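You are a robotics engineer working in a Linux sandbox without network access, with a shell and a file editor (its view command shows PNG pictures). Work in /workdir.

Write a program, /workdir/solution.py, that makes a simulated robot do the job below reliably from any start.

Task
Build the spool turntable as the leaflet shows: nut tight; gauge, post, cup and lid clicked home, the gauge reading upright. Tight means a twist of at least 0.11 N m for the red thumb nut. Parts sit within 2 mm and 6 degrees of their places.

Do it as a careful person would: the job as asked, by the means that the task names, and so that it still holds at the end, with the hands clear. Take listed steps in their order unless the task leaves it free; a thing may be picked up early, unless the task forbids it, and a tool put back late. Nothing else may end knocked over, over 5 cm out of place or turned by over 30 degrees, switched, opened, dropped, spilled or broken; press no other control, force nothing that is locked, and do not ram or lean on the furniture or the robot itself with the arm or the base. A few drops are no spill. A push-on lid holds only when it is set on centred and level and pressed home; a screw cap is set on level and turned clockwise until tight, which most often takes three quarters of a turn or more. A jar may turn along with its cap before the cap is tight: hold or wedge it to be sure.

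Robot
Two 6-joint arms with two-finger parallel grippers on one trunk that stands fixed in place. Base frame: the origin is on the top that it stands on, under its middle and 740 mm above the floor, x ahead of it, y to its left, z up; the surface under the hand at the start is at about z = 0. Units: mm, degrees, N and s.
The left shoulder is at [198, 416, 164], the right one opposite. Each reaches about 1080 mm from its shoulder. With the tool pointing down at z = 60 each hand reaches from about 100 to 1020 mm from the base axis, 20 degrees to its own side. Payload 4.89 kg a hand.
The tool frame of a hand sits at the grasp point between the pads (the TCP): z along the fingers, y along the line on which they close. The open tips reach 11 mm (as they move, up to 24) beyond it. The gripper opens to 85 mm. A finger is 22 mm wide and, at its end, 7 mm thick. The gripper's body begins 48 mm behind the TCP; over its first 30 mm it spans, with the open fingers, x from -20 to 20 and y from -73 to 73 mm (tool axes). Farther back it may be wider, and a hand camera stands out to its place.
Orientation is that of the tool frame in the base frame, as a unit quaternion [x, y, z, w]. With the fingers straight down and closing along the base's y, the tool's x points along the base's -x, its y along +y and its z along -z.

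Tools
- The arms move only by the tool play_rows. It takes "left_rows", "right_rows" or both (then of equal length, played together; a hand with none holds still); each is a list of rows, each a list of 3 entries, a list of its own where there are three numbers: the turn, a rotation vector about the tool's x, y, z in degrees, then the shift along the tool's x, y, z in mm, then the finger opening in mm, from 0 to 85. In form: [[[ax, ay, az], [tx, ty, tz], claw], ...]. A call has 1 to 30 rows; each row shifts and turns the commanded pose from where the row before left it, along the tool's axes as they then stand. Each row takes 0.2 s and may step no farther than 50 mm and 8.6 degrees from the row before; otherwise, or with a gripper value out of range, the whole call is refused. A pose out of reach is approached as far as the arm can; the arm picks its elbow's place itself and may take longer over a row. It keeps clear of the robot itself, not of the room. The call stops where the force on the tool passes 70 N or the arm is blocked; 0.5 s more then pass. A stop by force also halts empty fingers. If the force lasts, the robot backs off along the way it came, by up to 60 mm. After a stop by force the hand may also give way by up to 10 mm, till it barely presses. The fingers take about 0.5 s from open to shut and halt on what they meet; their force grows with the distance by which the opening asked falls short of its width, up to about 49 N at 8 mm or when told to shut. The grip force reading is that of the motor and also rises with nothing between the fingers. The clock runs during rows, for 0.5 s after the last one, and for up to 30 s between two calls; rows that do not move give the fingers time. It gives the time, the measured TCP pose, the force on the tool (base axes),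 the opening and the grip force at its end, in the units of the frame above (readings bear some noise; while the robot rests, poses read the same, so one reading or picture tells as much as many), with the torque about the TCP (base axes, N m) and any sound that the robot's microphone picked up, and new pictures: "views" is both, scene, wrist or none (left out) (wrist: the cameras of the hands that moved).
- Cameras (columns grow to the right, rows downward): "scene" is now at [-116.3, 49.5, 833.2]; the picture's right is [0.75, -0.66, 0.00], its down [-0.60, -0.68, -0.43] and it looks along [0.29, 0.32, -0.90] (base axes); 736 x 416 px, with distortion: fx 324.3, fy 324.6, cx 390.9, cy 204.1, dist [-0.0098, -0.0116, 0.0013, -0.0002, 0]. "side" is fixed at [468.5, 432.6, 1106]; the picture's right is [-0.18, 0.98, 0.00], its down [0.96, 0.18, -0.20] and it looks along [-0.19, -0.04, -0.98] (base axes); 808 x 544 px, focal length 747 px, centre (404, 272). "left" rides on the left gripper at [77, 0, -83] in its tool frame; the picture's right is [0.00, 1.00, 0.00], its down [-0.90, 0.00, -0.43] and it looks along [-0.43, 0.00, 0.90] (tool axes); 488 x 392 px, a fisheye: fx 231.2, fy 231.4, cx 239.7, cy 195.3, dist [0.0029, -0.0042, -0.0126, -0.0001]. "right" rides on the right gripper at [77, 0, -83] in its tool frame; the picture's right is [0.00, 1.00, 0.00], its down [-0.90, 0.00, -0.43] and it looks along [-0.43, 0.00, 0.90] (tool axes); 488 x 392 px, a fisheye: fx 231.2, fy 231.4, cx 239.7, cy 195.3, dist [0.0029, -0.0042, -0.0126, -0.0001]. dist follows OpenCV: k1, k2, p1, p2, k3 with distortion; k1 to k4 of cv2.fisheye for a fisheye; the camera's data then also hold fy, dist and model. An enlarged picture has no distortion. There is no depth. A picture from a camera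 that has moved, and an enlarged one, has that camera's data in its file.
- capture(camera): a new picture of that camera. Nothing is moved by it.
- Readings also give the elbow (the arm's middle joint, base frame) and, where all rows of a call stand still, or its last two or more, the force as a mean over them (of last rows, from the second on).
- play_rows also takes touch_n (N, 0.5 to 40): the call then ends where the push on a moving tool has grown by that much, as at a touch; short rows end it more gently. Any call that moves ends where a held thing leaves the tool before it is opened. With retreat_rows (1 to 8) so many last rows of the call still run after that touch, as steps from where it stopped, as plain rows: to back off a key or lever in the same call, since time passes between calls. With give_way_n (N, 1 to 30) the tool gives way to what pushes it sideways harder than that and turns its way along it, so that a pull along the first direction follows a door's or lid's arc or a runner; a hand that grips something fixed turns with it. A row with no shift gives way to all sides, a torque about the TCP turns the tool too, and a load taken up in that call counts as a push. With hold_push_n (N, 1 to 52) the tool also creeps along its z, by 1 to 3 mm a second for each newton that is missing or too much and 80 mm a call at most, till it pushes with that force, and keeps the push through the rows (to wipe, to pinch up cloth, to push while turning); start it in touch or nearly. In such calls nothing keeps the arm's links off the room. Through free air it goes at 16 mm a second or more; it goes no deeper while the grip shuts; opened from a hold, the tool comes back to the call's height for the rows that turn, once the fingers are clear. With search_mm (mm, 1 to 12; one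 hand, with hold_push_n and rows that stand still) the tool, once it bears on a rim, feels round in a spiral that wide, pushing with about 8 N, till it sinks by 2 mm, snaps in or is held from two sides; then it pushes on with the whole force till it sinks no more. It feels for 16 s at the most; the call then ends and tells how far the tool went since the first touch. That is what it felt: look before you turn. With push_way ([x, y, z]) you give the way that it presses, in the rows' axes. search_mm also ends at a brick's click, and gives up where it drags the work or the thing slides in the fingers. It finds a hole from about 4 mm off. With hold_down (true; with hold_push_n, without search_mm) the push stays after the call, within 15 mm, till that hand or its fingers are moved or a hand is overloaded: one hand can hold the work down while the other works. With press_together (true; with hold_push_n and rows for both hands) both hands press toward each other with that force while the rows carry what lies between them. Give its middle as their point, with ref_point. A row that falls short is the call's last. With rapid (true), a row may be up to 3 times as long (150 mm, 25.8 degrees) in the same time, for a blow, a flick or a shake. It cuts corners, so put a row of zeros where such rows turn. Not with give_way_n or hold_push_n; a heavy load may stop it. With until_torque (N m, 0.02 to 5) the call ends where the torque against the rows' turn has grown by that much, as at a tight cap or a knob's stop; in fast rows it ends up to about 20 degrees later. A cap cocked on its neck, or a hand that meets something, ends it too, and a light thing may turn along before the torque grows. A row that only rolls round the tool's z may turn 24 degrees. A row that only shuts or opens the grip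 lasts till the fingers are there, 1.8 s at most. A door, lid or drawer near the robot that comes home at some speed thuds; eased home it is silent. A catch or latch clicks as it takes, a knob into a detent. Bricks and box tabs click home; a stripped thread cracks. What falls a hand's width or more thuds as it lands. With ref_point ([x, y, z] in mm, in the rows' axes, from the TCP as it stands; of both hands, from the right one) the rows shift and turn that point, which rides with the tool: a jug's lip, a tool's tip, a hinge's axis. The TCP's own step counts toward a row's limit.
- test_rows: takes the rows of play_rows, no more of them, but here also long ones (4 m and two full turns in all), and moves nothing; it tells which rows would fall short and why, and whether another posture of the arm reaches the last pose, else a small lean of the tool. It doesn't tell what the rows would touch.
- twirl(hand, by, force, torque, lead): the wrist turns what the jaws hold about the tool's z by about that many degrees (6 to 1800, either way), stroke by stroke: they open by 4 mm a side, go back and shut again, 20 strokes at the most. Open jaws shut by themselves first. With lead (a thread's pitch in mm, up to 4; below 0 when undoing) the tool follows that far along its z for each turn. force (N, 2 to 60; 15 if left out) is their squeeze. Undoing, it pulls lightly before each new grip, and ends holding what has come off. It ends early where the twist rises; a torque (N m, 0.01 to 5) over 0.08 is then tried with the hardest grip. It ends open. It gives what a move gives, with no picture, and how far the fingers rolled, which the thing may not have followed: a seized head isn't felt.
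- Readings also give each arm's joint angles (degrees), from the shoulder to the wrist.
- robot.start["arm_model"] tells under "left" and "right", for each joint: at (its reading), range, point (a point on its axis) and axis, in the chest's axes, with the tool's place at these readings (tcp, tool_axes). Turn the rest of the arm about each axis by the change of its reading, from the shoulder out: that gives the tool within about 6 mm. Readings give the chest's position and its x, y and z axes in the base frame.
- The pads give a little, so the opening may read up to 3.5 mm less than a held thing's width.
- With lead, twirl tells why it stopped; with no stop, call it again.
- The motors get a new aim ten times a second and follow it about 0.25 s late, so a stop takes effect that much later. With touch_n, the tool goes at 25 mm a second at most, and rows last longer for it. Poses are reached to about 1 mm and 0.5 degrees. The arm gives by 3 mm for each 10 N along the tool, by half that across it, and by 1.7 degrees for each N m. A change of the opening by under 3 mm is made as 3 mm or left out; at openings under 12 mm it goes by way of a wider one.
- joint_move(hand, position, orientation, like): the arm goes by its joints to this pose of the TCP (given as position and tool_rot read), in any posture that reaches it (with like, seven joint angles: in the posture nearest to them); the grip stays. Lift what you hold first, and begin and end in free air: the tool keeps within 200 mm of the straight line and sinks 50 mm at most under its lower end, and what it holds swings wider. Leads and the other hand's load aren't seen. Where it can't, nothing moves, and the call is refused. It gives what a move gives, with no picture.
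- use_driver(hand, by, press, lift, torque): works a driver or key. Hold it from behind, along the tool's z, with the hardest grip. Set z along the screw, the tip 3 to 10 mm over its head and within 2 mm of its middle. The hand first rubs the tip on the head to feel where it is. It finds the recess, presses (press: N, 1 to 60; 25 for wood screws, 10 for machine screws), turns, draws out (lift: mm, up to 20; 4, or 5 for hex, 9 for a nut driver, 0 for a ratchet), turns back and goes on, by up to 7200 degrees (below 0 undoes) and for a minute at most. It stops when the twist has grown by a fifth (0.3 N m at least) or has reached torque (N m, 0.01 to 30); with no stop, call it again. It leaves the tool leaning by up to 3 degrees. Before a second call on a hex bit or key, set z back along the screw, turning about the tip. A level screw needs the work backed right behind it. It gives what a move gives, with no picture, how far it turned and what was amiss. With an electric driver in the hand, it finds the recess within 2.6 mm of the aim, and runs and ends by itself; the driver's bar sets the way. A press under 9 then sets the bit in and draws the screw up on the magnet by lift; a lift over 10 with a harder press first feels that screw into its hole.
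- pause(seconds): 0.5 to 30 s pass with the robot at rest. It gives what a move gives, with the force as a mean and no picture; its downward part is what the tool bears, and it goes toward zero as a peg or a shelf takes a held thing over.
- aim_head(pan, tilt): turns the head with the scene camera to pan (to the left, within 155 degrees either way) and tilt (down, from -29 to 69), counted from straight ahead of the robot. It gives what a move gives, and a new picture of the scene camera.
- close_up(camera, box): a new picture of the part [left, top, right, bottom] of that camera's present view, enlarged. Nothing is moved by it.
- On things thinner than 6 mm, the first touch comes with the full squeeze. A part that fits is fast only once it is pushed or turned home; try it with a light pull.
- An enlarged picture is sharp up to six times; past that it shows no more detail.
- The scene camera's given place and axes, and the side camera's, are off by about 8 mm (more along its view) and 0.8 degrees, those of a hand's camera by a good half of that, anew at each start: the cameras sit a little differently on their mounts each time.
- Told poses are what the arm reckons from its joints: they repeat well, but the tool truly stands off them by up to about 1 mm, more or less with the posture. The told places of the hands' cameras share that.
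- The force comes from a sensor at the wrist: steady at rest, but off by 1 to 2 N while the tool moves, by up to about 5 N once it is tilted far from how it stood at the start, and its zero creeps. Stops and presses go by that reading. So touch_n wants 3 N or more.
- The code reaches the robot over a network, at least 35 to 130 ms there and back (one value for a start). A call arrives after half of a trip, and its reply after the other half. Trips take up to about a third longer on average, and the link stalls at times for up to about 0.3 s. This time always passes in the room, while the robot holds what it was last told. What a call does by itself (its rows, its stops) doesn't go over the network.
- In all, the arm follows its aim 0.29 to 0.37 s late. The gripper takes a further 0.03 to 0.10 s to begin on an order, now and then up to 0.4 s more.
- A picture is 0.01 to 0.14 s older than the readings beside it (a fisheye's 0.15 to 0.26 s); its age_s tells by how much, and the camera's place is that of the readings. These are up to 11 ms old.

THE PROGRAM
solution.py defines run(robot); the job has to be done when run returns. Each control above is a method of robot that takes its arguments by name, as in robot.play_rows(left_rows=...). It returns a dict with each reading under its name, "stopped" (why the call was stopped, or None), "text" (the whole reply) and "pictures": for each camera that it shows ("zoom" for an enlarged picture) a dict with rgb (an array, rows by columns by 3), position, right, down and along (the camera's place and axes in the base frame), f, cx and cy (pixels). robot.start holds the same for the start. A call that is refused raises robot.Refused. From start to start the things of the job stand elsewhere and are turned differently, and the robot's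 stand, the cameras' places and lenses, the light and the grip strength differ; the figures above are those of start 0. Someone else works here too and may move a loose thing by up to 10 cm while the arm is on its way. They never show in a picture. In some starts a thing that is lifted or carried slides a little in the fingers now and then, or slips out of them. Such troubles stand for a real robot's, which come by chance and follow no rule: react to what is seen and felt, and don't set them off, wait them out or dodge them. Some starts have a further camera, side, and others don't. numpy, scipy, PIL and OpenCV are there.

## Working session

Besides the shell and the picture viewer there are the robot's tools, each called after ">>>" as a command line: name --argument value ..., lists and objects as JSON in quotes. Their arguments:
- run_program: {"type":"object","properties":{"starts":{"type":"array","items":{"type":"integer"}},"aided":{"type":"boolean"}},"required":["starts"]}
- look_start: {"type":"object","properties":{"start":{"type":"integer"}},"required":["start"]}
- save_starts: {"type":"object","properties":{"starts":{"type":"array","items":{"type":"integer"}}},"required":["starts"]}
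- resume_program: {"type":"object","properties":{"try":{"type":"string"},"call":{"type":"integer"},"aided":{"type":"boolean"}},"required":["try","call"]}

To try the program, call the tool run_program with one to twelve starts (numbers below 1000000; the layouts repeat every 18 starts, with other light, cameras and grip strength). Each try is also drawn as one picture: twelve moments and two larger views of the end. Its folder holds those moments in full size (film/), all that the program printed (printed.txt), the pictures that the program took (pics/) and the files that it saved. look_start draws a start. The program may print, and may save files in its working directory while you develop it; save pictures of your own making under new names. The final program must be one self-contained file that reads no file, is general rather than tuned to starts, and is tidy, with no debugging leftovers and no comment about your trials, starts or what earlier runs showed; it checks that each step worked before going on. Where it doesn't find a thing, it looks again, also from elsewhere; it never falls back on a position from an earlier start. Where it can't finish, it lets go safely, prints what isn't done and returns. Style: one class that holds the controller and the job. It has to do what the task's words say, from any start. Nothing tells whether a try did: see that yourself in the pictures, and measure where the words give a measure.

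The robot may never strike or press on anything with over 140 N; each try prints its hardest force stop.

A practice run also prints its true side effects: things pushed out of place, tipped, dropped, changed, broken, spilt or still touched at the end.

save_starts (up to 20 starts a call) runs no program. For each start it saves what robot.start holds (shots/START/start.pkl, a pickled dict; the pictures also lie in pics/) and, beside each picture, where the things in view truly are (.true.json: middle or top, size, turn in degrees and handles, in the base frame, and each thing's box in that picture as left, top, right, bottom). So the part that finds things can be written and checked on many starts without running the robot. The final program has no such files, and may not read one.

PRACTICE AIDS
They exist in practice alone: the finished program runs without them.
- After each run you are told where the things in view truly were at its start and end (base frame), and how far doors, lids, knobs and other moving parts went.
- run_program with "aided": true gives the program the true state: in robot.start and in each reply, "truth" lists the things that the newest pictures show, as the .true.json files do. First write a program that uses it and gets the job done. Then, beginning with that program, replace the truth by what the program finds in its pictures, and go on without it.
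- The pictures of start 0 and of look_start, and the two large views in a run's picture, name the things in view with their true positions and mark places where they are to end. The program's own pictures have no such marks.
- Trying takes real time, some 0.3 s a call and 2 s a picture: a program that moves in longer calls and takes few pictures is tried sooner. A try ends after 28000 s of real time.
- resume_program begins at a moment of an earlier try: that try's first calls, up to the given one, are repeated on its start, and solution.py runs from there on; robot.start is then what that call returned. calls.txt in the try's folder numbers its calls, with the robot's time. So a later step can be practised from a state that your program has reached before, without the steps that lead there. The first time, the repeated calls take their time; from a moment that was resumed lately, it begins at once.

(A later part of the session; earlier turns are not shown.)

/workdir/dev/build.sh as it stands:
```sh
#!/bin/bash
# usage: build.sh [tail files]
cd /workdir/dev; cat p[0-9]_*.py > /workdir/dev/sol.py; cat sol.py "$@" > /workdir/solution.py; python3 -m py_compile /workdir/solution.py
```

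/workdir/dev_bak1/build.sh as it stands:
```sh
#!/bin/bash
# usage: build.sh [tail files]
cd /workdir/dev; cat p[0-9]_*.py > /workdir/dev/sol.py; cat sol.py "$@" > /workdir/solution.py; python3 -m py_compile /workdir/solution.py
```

```bash
cd /workdir; ls; ls dev; wc -l dev/p*.py solution.py; tail -30 solution.py
```

```text
__pycache__
dev
dev_bak1
pics
runs
shots
solution.py
start0
base.py
build.sh
cal.py
dims.py
ed.py
g.py
geo.py
h.py
lay.py
lf.py
lf2.py
lg.py
meas.py
mont.py
mv.py
off.py
p1_geometry.py
p2_core.py
p3_find.py
p4_job.py
pl.py
resume.py
sol.py
sv.py
t_cal.py
t_nut.py
t_rec.py
t_run.py
t_spool.py
t_survey.py
vw.py
   634 dev/p1_geometry.py
   317 dev/p2_core.py
   313 dev/p3_find.py
   561 dev/p4_job.py
    16 dev/pl.py
  1907 solution.py
  3748 total
    for t in self.things: t.shape = None
    SNAPS[number] = (COUNT[0], pickle.dumps(d))
    for t in self.things: t.shape = SHAPES[t.kind]
    self.note('STEP', number, STEPS[number].kind if number < len(STEPS) else '')
    if number >= STOP: raise SystemExit
    self.number = number
TurntableBuilder.snap = snap
RESUME = None
STOP = 99
def run(robot):
    try:
        if RESUME:
            import base64
            b = TurntableBuilder.__new__(TurntableBuilder)
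            vars(b).update(pickle.loads(base64.b64decode(RESUME[2]))); b.robot, b.state = Spy(robot), robot.start
            b.troubles = (RuntimeError, LookupError, robot.Refused)
            COUNT[0] = RESUME[1]; b.__dict__.setdefault("walls", np.array([610., 1020.])); b.clicked = False; b.tried = []
            for t in b.things: t.shape = SHAPES[t.kind]; t.marks = None
            b.run(RESUME[0])
        else:
            b = TurntableBuilder(robot)
            b.run()
    except SystemExit: pass
    except Exception as e:
        import traceback; LOG.append(traceback.format_exc()); print('FAILED', repr(e)[:200])
    finally:
        print('troubles:', TROUBLES, 'cpu', round(time.process_time()))
        dump(); pickle.dump(SNAPS, open('snaps.pkl', 'wb'))

RESUME = (17, 570, b'gASV6xgAAAAAAAB9lCiMBGxlbnOUfZQojARsZWZ0lH2UKIwIcG9zaXRpb26UjBZudW1weS5fY29yZS5tdWx0aWFycmF5lIwMX3JlY29uc3RydWN0lJOUjAVudW1weZSMB25kYXJyYXmUk5RLAIWUQwFilIeUUpQoSwFLA4WUaAmMBWR0eXBllJOUjAJmOJSJiIeUUpQoSwOMATyUTk5OSv////9K/////0sAdJRiiUMYzczMzMxsYEAAAAAAANCMQDMzMzMz43dAlHSUYowFcmlnaHSUaAhoC0sAhZRoDYeUUpQoSwFLA4WUaBWJQxiSy39Iv31NPwAAAAAAAPA/AAAAAAAAAACUdJRijARkb3dulGgIaAtLAIWUaA2HlFKUKEsBSwOFlGgViUMY8kHPZtXn7D8tQxzr4jZKvxdIUPwYc9s/lHSUYowFYWxvbmeUaAhoC0sAhZRoDYeUUpQoSwFLA4WUaBWJQxgXSFD8GHPbPy1DHOviNjq/8kHPZtXn7L+UdJRijAFmlEdAbOZmZmZmZowCY3iUR0Bt9mZmZmZmjAJjeZRHQGhpmZmZmZqMAmZ5lEdAbOzMzMzMzYwEZGlzdJRoCGgLSwCFlGgNh5RSlChLAUsEhZRoFYlDIOCcEaW9wWc/FYxK6gQ0cb8g0m9fB86Jvy1DHOviNhq/lHSUYowFbW9kZWyUjAdmaXNoZXlllIwFYWdlX3OURz/MrAgxJul5jANyZ2KUaAhoC0sAhZRoDYeUUpQoSwFNiAFN6AFLAIeUaBWJQwCUdJRidYwFcmlnaHSUfZQojAhwb3NpdGlvbpRoCGgLSwCFlGgNh5RSlChLAUsDhZRoFYlDGJqZmZmZ0XhAAAAAAADARUDNzMzMzEx0QJR0lGKMBXJpZ2h0lGgIaAtLAIWUaA2HlFKUKEsBSwOFlGgViUMYlPYGX5hMVT8AAAAAAADwP0hQ/Bhz12I/lHSUYowEZG93bpRoCGgLSwCFlGgNh5RSlChLAUsDhZRoFYlDGC6QoPgx5uw/FYxK6gQ0Yb/swDkjSnvbP5R0lGKMBWFsb25nlGgIaAtLAIWUaA2HlFKUKEsBSwOFlGgViUMY7MA5I0p72z/6fmq8dJNYPy6QoPgx5uy/lHSUYmgvR0Bs5mZmZmZmjAJjeJRHQG32ZmZmZmaMAmN5lEdAaGmZmZmZmowCZnmUR0Bs7MzMzMzNjARkaXN0lGgIaAtLAIWUaA2HlFKUKEsBSwSFlGgViUMg4JwRpb3BZz8VjErqBDRxvyDSb18Hzom/LUMc6+I2Gr+UdJRijAVtb2RlbJSMB2Zpc2hleWWUjAVhZ2Vfc5RHP8sCDEm6XjVoPWgIaAtLAIWUaA2HlFKUKEsBTYgBTegBSwCHlGgViWhCdJRidXWMBW1vdW50lH2UKGgDaAhoC0sAhZRoDYeUUpQoSwFLBoWUaBWJQzAu8JrCdI/nv8Jgmuhi//K/vtgPAISA+7/Y7eJRoMO2P+geNBCNusE/CiLW1hoqp7+UdJRiaERoCGgLSwCFlGgNh5RSlChLAUsGhZRoFYlDMCJQQD6LUvK/r6CFl0x28j9X5F5/XNMCQLXKGPbqd7u/Sun61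GoR1D+etWwa5x23P5R0lGJ1jAV0YWJsZZR9lChoA2gGjAZzY2FsYXKUk5RoFUMIS0NUrV3+07+UhpRSlGhEaIVoFUMIQIwg11VL7D+UhpRSlHWMB29wZW5pbmeUfZQoaANHQDcAAAAAAABoREdAQoAAAAAAAHWMA2FpbZR9lChoA2gIaAtLAIWUaA2HlFKUKEsBSwOFlGgViUMYAAAAAADQdMAAAAAAALiFQAAAAAAAoHRAlHSUYmgIaAtLAIWUaA2HlFKUKEsBSwNLA4aUaBWJQ0hIhxVZfjbqP3ZJfPi8WuK/SkCeMhrqnLx2SXz4vFriv0iHFVl+Nuq/BXuvAgI/lDwFXBQzJqahvAAAAAAAAAAA/P//////77+UdJRihpRoRGgIaAtLAIWUaA2HlFKUKEsBSwOFlGgViUMYMzMzMzOLdkDNzMzMzAx0QBryhIecWl9AlHSUYmgIaAtLAIWUaA2HlFKUKEsBSwNLA4aUaBWJQ0iAxEn9zHDhv+3uyQxd1Oq/uIQSvkioI7+3r5JGTNTqvxhVoGjAcOE/YdiailBOcj8uP+Vk0AZuvwR90pz2+2Q//PA6COv/77+UdJRihpR1jAZ0aGluZ3OUXZQojAV0eXBlc5SMD1NpbXBsZU5hbWVzcGFjZZSTlClSlH2UKIwEa2luZJSMBmNvbHVtbpSMBXNoYXBllE6MA3Bvc5RoCGgLSwCFlGgNh5RSlChLAUsDhZRoFYlDGAAAAAAAAE5AAAAAAABAekAAAAAAAAAAAJR0lGKMA3JvdJRoCGgLSwCFlGgNh5RSlChLAUsDSwOGlGgViUNIAAAAAAAA8D8AAAAAAAAAAAAAAAAAAAAAAAAAAAAAAAAAAAAAAADwPwAAAAAAAAAAAAAAAAAAAAAAAAAAAAAAAAAAAAAAAPA/lHSUYowCb26UTowFbWFya3OUTnViaK4pUpR9lChosWiyaLNOaLRoCGgLSwCFlGgNh5RSlChLAUsDhZRoFYlDGAAAAAAAAE5AAAAAAABAesAAAAAAAAAAAJR0lGJou2gIaAtLAIWUaA2HlFKUKEsBSwNLA4aUaBWJQ0gAAAAAAADwPwAAAAAAAAAAAAAAAAAAAAAAAAAAAAAAAAAAAAAAAPA/AAAAAAAAAAAAAAAAAAAAAAAAAAAAAAAAAAAAAAAA8D+UdJRiaMJOaMNOdWJorilSlH2UKGixjARtYXN0lGizTmi0aAhoC0sAhZRoDYeUUpQoSwFLA4WUaBWJQxgAAAAAAAAAAAAAAAAAAAAAAAAAAAAAAACUdJRiaLtoCGgLSwCFlGgNh5RSlChLAUsDSwOGlGgViUNIAAAAAAAA8D8AAAAAAAAAAAAAAAAAAAAAAAAAAAAAAAAAAAAAAADwPwAAAAAAAAAAAAAAAAAAAAAAAAAAAAAAAAAAAAAAAPA/lHSUYmjCTmjDTnViaK4pUpR9lChosYwHbGVhZmxldJRos05otGgIaAtLAIWUaA2HlFKUKEsBSwOFlGgViUMYIJoxZk+KgkDZT+OGL2d7QCTRklfEY2BAlHSUYmi7aAhoC0sAhZRoDYeUUpQoSwFLA0sDhpRoFYlDSFyUegx8C94/qlW/9IEvgz+RlugOykDsvwZVhlegA3K/Edv0+aP/7z8p8NSVmvCAPwcnbU8bQew/AAAAAAAAAAB6UCR00gveP5R0lGJowk5ow051YmiuKVKUfZQoaLGMBGJhc2WUaLNOaLRoCGgLSwCFlGgNh5RSlChLAUsDhZRoFYlDGOppxTt1NHRAK6T/2FoleUAAAAAAAAAAAJR0lGJou2gIaAtLAIWUaA2HlFKUKEsBSwNLA4aUaBWJQ0jqi0JodAGtv2ehHfrX8u8/AAAAAAAAAABcoR361/Lvv+eLQmh0Aa2/AAAAAAAAAAAAAAAAAAAAAAAAAAAAAAAA////////7z+UdJRiaMJOaMNOdWJorilSlH2UKGixjAR0cmF5lGizTmi0aAhoC0sAhZRoDYeUUpQoSwFLA4WUaBWJQxge+p8rwyd5QNdfjaawu4RAAAAAAAAAAACUdJRiaLtoCGgLSwCFlGgNh5RSlChLAUsDSwOGlGgViUNILeeKmGoRwD9SAlnCMr/vPwAAAAAAAAAAUgJZwjK/778u54qYahHAPwAAAAAAAAAAAAAAAAAAAAAAAAAAAAAAAAAAAAAAAPA/lHSUYmjCTmjDTnViaK4pUpR9lChosYwFc3Bvb2yUaLNOaLRoCGgLSwCFlGgNh5RSlChLAUsDhZRoFYlDGCl80oh/lYBA5N5CJSrUWUAAAAAAAAAAAJR0lGJou2gIaAtLAIWUaA2HlFKUKEsBSwNLA4aUaBWJQ0gAAAAAAADwPwAAAAAAAAAAAAAAAAAAAAAAAAAAAAAAAAAAA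AAAAPA/AAAAAAAAAAAAAAAAAAAAAAAAAAAAAAAAAAAAAAAA8D+UdJRiaMJOaMNOdWJorilSlH2UKGixjAdwbGF0dGVylGizTmi0aAhoC0sAhZRoDYeUUpQoSwFLA4WUaBWJQxjp3bZeHkt0QI4WtmS2tHpAAAAAAAAAP0CUdJRiaLtoCGgLSwCFlGgNh5RSlChLAUsDSwOGlGgViUNI6otCaHQBrb9noR361/LvPwAAAAAAAAAAXKEd+tfy77/ni0JodAGtvwAAAAAAAAAAAAAAAAAAAAAAAAAAAAAAAP///////+8/lHSUYmjCaPBow051YmiuKVKUfZQoaLGMBHJhY2WUaLNOaLRoCGgLSwCFlGgNh5RSlChLAUsDhZRoFYlDGIFP7Q/0SHRAq1Kj00G7ekAAAAAAAAAoQJR0lGJou2gIaAtLAIWUaA2HlFKUKEsBSwNLA4aUaBWJQ0jqi0JodAGtv2ehHfrX8u8/AAAAAAAAAABcoR361/Lvv+eLQmh0Aa2/AAAAAAAAAAAAAAAAAAAAAAAAAAAAAAAA////////7z+UdJRiaMJo8GjDTnViaK4pUpR9lChosYwEY2FnZZRos05otGgIaAtLAIWUaA2HlFKUKEsBSwOFlGgViUMYw0zc+FNAdECJgnQ907x6QAAAAAAAAC5AlHSUYmi7aAhoC0sAhZRoDYeUUpQoSwFLA0sDhpRoFYlDSH0zfVHISq2/g4TxEpXy7z8AAAAAAAAAAIaE8RKV8u+/gDN9UchKrb8AAAAAAAAAAAAAAAAAAAAAAAAAAAAAAAD////////vP5R0lGJowmjwaMNOdWJorilSlH2UKGixjAVnYXVnZZRos05otGgIaAtLAIWUaA2HlFKUKEsBSwOFlGgViUMYhLa3l36wcUARidRs8Id0QAAAAAAAAChAlHSUYmi7aAhoC0sAhZRoDYeUUpQoSwFLA0sDhpRoFYlDSOqLQmh0Aa2/Z6Ed+tfy7z8AAAAAAAAAAFyhHfrX8u+/54tCaHQBrb8AAAAAAAAAAAAAAAAAAAAAAAAAAAAAAAD////////vP5R0lGJowmjwaMNOdWJorilSlH2UKGixjANwb2SUaLNOaLRoCGgLSwCFlGgNh5RSlChLAUsDhZRoFYlDGOjLOnaopXdAbAAR9rGlfkAAAAAAAAAoQJR0lGJou2gIaAtLAIWUaA2HlFKUKEsBSwNLA4aUaBWJQ0jqi0JodAGtv2ehHfrX8u8/AAAAAAAAAABcoR361/Lvv+eLQmh0Aa2/AAAAAAAAAAAAAAAAAAAAAAAAAAAAAAAA////////7z+UdJRiaMJo8GjDTnViaK4pUpR9lChosYwDcG9klGizTmi0aAhoC0sAhZRoDYeUUpQoSwFLA4WUaBWJQxhmAmFHOmhxQGzQ1oFWAH9AAAAAAAAAKECUdJRiaLtoCGgLSwCFlGgNh5RSlChLAUsDSwOGlGgViUNI6otCaHQBrb9noR361/LvPwAAAAAAAAAAXKEd+tfy77/ni0JodAGtvwAAAAAAAAAAAAAAAAAAAAAAAAAAAAAAAP///////+8/lHSUYmjCaPBow051YmiuKVKUfZQoaLGMA2N1cJRos05otGgIaAtLAIWUaA2HlFKUKEsBSwOFlGgViUMYLZDmT4WHdkDAuT/BBQx0QAAAAAAAAElAlHSUYmi7aAhoC0sAhZRoDYeUUpQoSwFLA0sDhpRoFYlDSOqLQmh0Aa2/Z6Ed+tfy7z8AAAAAAAAAAFyhHfrX8u+/54tCaHQBrb8AAAAAAAAAAAAAAAAAAAAAAAAAAAAAAAD////////vP5R0lGJowmjwaMNOdWJorilSlH2UKGixjANsaWSUaLNOaLRoCGgLSwCFlGgNh5RSlChLAUsDhZRoFYlDGC2Q5k+Fh3ZAwLk/wQUMdEAzMzMzM9NRQJR0lGJou2gIaAtLAIWUaA2HlFKUKEsBSwNLA4aUaBWJQ0jqi0JodAGtv2ehHfrX8u8/AAAAAAAAAABcoR361/Lvv+eLQmh0Aa2/AAAAAAAAAAAAAAAAAAAAAAAAAAAAAAAA////////7z+UdJRiaMJo8GjDTnViaK4pUpR9lChosYwEZmVsdJRos05otGgIaAtLAIWUaA2HlFKUKEsBSwOFlGgViUMYGguP0JeHdkDAAyPpkAp0QGZmZmZmpk9AlHSUYmi7aAhoC0sAhZRoDYeUUpQoSwFLA0sDhpRoFYlDSOqLQmh0Aa2/Z6Ed+tfy7z8AAAAAAAAAAFyhHfrX8u+/54tCaHQBrb8AAAAAAAAAAAAAAAAAAAAAAAAAAAAAAAD////////vP5R0lGJowmjwaMNOdWJorilSlH2UKGixjANudXSUaLNOaLRoCGgLSwCFlGgNh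5RSlChLAUsDhZRoFYlDGOndtl4eS3RAjha2ZLa0ekCamZmZmZlJQJR0lGJou2gIaAtLAIWUaA2HlFKUKEsBSwNLA4aUaBWJQ0jqi0JodAGtv2ehHfrX8u8/AAAAAAAAAABcoR361/Lvv+eLQmh0Aa2/AAAAAAAAAAAAAAAAAAAAAAAAAAAAAAAA////////7z+UdJRiaMJo8GjDTnViaK4pUpR9lChosYwEcG9zdJRos05otGgIaAtLAIWUaA2HlFKUKEsBSwOFlGgViUMYiZrPQx6GdkDR4f38Igd0QAAAAAAAAChAlHSUYmi7aAhoC0sAhZRoDYeUUpQoSwFLA0sDhpRoFYlDSOqLQmh0Aa2/Z6Ed+tfy7z8AAAAAAAAAAFyhHfrX8u+/54tCaHQBrb8AAAAAAAAAAAAAAAAAAAAAAAAAAAAAAAD////////vP5R0lGJowmjwaMNOdWJorilSlH2UKGixjARiYWxslGizTmi0aAhoC0sAhZRoDYeUUpQoSwFLA4WUaBWJQxi0d4lGh2JyQBcS6UOn+HtAAAAAAAAALkCUdJRiaLtoCGgLSwCFlGgNh5RSlChLAUsDSwOGlGgViUNI6otCaHQBrb9noR361/LvPwAAAAAAAAAAXKEd+tfy77/ni0JodAGtvwAAAAAAAAAAAAAAAAAAAAAAAAAAAAAAAP///////+8/lHSUYmjCaPBow051YmiuKVKUfZQoaLFqxAEAAGizTmi0aAhoC0sAhZRoDYeUUpQoSwFLA4WUaBWJQxj/vApt1j1yQDMc/+bVuXlAAAAAAAAALkCUdJRiaLtoCGgLSwCFlGgNh5RSlChLAUsDSwOGlGgViUNI6otCaHQBrb9noR361/LvPwAAAAAAAAAAXKEd+tfy77/ni0JodAGtvwAAAAAAAAAAAAAAAAAAAAAAAAAAAAAAAP///////+8/lHSUYmjCaPBow051YmiuKVKUfZQoaLFqxAEAAGizTmi0aAhoC0sAhZRoDYeUUpQoSwFLA4WUaBWJQxiDQ04ZY0F2QPAcnV0VwXtAAAAAAAAALkCUdJRiaLtoCGgLSwCFlGgNh5RSlChLAUsDSwOGlGgViUNI6otCaHQBrb9noR361/LvPwAAAAAAAAAAXKEd+tfy77/ni0JodAGtvwAAAAAAAAAAAAAAAAAAAAAAAAAAAAAAAP///////+8/lHSUYmjCaPBow051YmiuKVKUfZQoaLFqxAEAAGizTmi0aAhoC0sAhZRoDYeUUpQoSwFLA4WUaBWJQxind3KI72V0QDo/Ov4s9HxAAAAAAAAALkCUdJRiaLtoCGgLSwCFlGgNh5RSlChLAUsDSwOGlGgViUNI6otCaHQBrb9noR361/LvPwAAAAAAAAAAXKEd+tfy77/ni0JodAGtvwAAAAAAAAAAAAAAAAAAAAAAAAAAAAAAAP///////+8/lHSUYmjCaPBow051YmiuKVKUfZQoaLFqxAEAAGizTmi0aAhoC0sAhZRoDYeUUpQoSwFLA4WUaBWJQxhhT6zkxh50QF6Ns/I1e3hAAAAAAAAALkCUdJRiaLtoCGgLSwCFlGgNh5RSlChLAUsDSwOGlGgViUNI6otCaHQBrb9noR361/LvPwAAAAAAAAAAXKEd+tfy77/ni0JodAGtvwAAAAAAAAAAAAAAAAAAAAAAAAAAAAAAAP///////+8/lHSUYmjCaPBow051YmiuKVKUfZQoaLFqxAEAAGizTmi0aAhoC0sAhZRoDYeUUpQoSwFLA4WUaBWJQxh9Bv2wchh2QLjlU3PhdnlAAAAAAAAALkCUdJRiaLtoCGgLSwCFlGgNh5RSlChLAUsDSwOGlGgViUNI6otCaHQBrb9noR361/LvPwAAAAAAAAAAXKEd+tfy77/ni0JodAGtvwAAAAAAAAAAAAAAAAAAAAAAAAAAAAAAAP///////+8/lHSUYmjCaPBow051YmWMBXdhbGxzlGgIaAtLAIWUaA2HlFKUKEsBSwKFlGgViUMQIJoxZk+ahkAAAAAAAOCPQJR0lGKMCWRlYWRfZW5kc5RdlIwEaGVsZJROjAdjbGlja2VklIiMBm51bWJlcpRLEHUu')
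```

>>> resume_program --try "029_start121" --call 570

```text
start 121: the program ran to its end; ended at 1177 s after 34 calls; force stops 0; side effects: none; picture: runs/031_start121/film.png
truly, at the start (base frame, mm): turntable base middle [366.0, 433.0, 31.0], turned -96.0 degrees; race disc middle [245.0, 628.0, 7.0], turned -90.0 degrees; ball cage middle [221.0, 777.0, 7.0], turned -110.0 degrees; spool platter middle [174.0, 286.0, 10.0], turned -99.0 degrees; sample spool middle [531.0, 105.0, 22.0], turned -103.0 degrees; steel ball middle [375.0, 706.0, 13.0], turned -82.0 degrees; steel ball middle [381.0, 660.0, 13.0], turned -82.0 degrees; steel ball middle [388.0, 615.0, 13.0], turned -82.0 degrees; steel ball middle [420.0, 712.0, 13.0], turned -82.0 degrees; steel ball middle [427.0, 667.0, 13.0], turned -82.0 degrees; steel ball middle [433.0, 621.0, 13.0], turned -82.0 degrees; felt plug middle [393.0, 282.0, 9.0], turned -122.0 degrees; desiccant pod middle [372.0, 777.0, 20.0], turned -108.0 degrees; desiccant pod middle [546.0, 712.0, 20.0], turned -70.0 degrees; red thumb nut middle [375.0, 191.0, 7.0], turned -101.0 degrees; wiper post middle [405.0, 230.0, 24.0], turned -75.0 degrees
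truly, at the end (base frame, mm): turntable base middle [322.0, 403.0, 31.0], turned -93.0 degrees; race disc middle [323.0, 428.0, 19.0], turned -123.0 degrees; ball cage middle [323.0, 428.0, 22.0], turned -153.0 degrees; spool platter middle [323.0, 428.0, 40.0], turned 168.0 degrees; sample spool middle [324.0, 428.0, 58.0], turned -136.0 degrees; desiccant pod middle [376.0, 491.0, 32.0], turned -126.0 degrees; desiccant pod middle [277.0, 496.0, 32.0], turned -89.0 degrees; red thumb nut middle [323.0, 428.0, 58.0], turned -159.0 degrees; wiper post middle [360.0, 321.0, 36.0], turned -63.0 degrees; wiper cup middle [360.0, 321.0, 61.0], turned -72.0 degrees; wiper lid middle [360.0, 321.0, 78.0], turned -72.0 degrees; humidity gauge middle [282.0, 328.0, 21.0], turned -93.0 degrees; controller board middle [375.0, -200.0, 17.0], turned -90.0 degrees; relay middle [460.0, -235.0, 11.0], turned -90.0 degrees; board clip middle [280.0, -240.0, 6.0], turned -90.0 degrees; board clip middle [280.0, -190.0, 6.0], turned -90.0 degrees
troubles: [] cpu 4
```

```bash
cd /workdir/dev; cat resume.py; python3 resume.py 029_start126 17
```

```text
# usage: resume.py RUN STEP  -> builds solution.py that resumes at that step; prints the call number
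import sys,pickle,base64,subprocess
c,blob=pickle.load(open(f'/workdir/runs/{sys.argv[1]}/snaps.pkl','rb'))[int(sys.argv[2])]
open('/tmp/t_res.py','w').write(f"\nRESUME = ({int(sys.argv[2])}, {c}, {base64.b64encode(blob)!r})\n")
subprocess.run(['/workdir/dev/build.sh','t_rec.py','t_run.py',*sys.argv[3:],'/tmp/t_res.py']); print('call',c)
call 614
```

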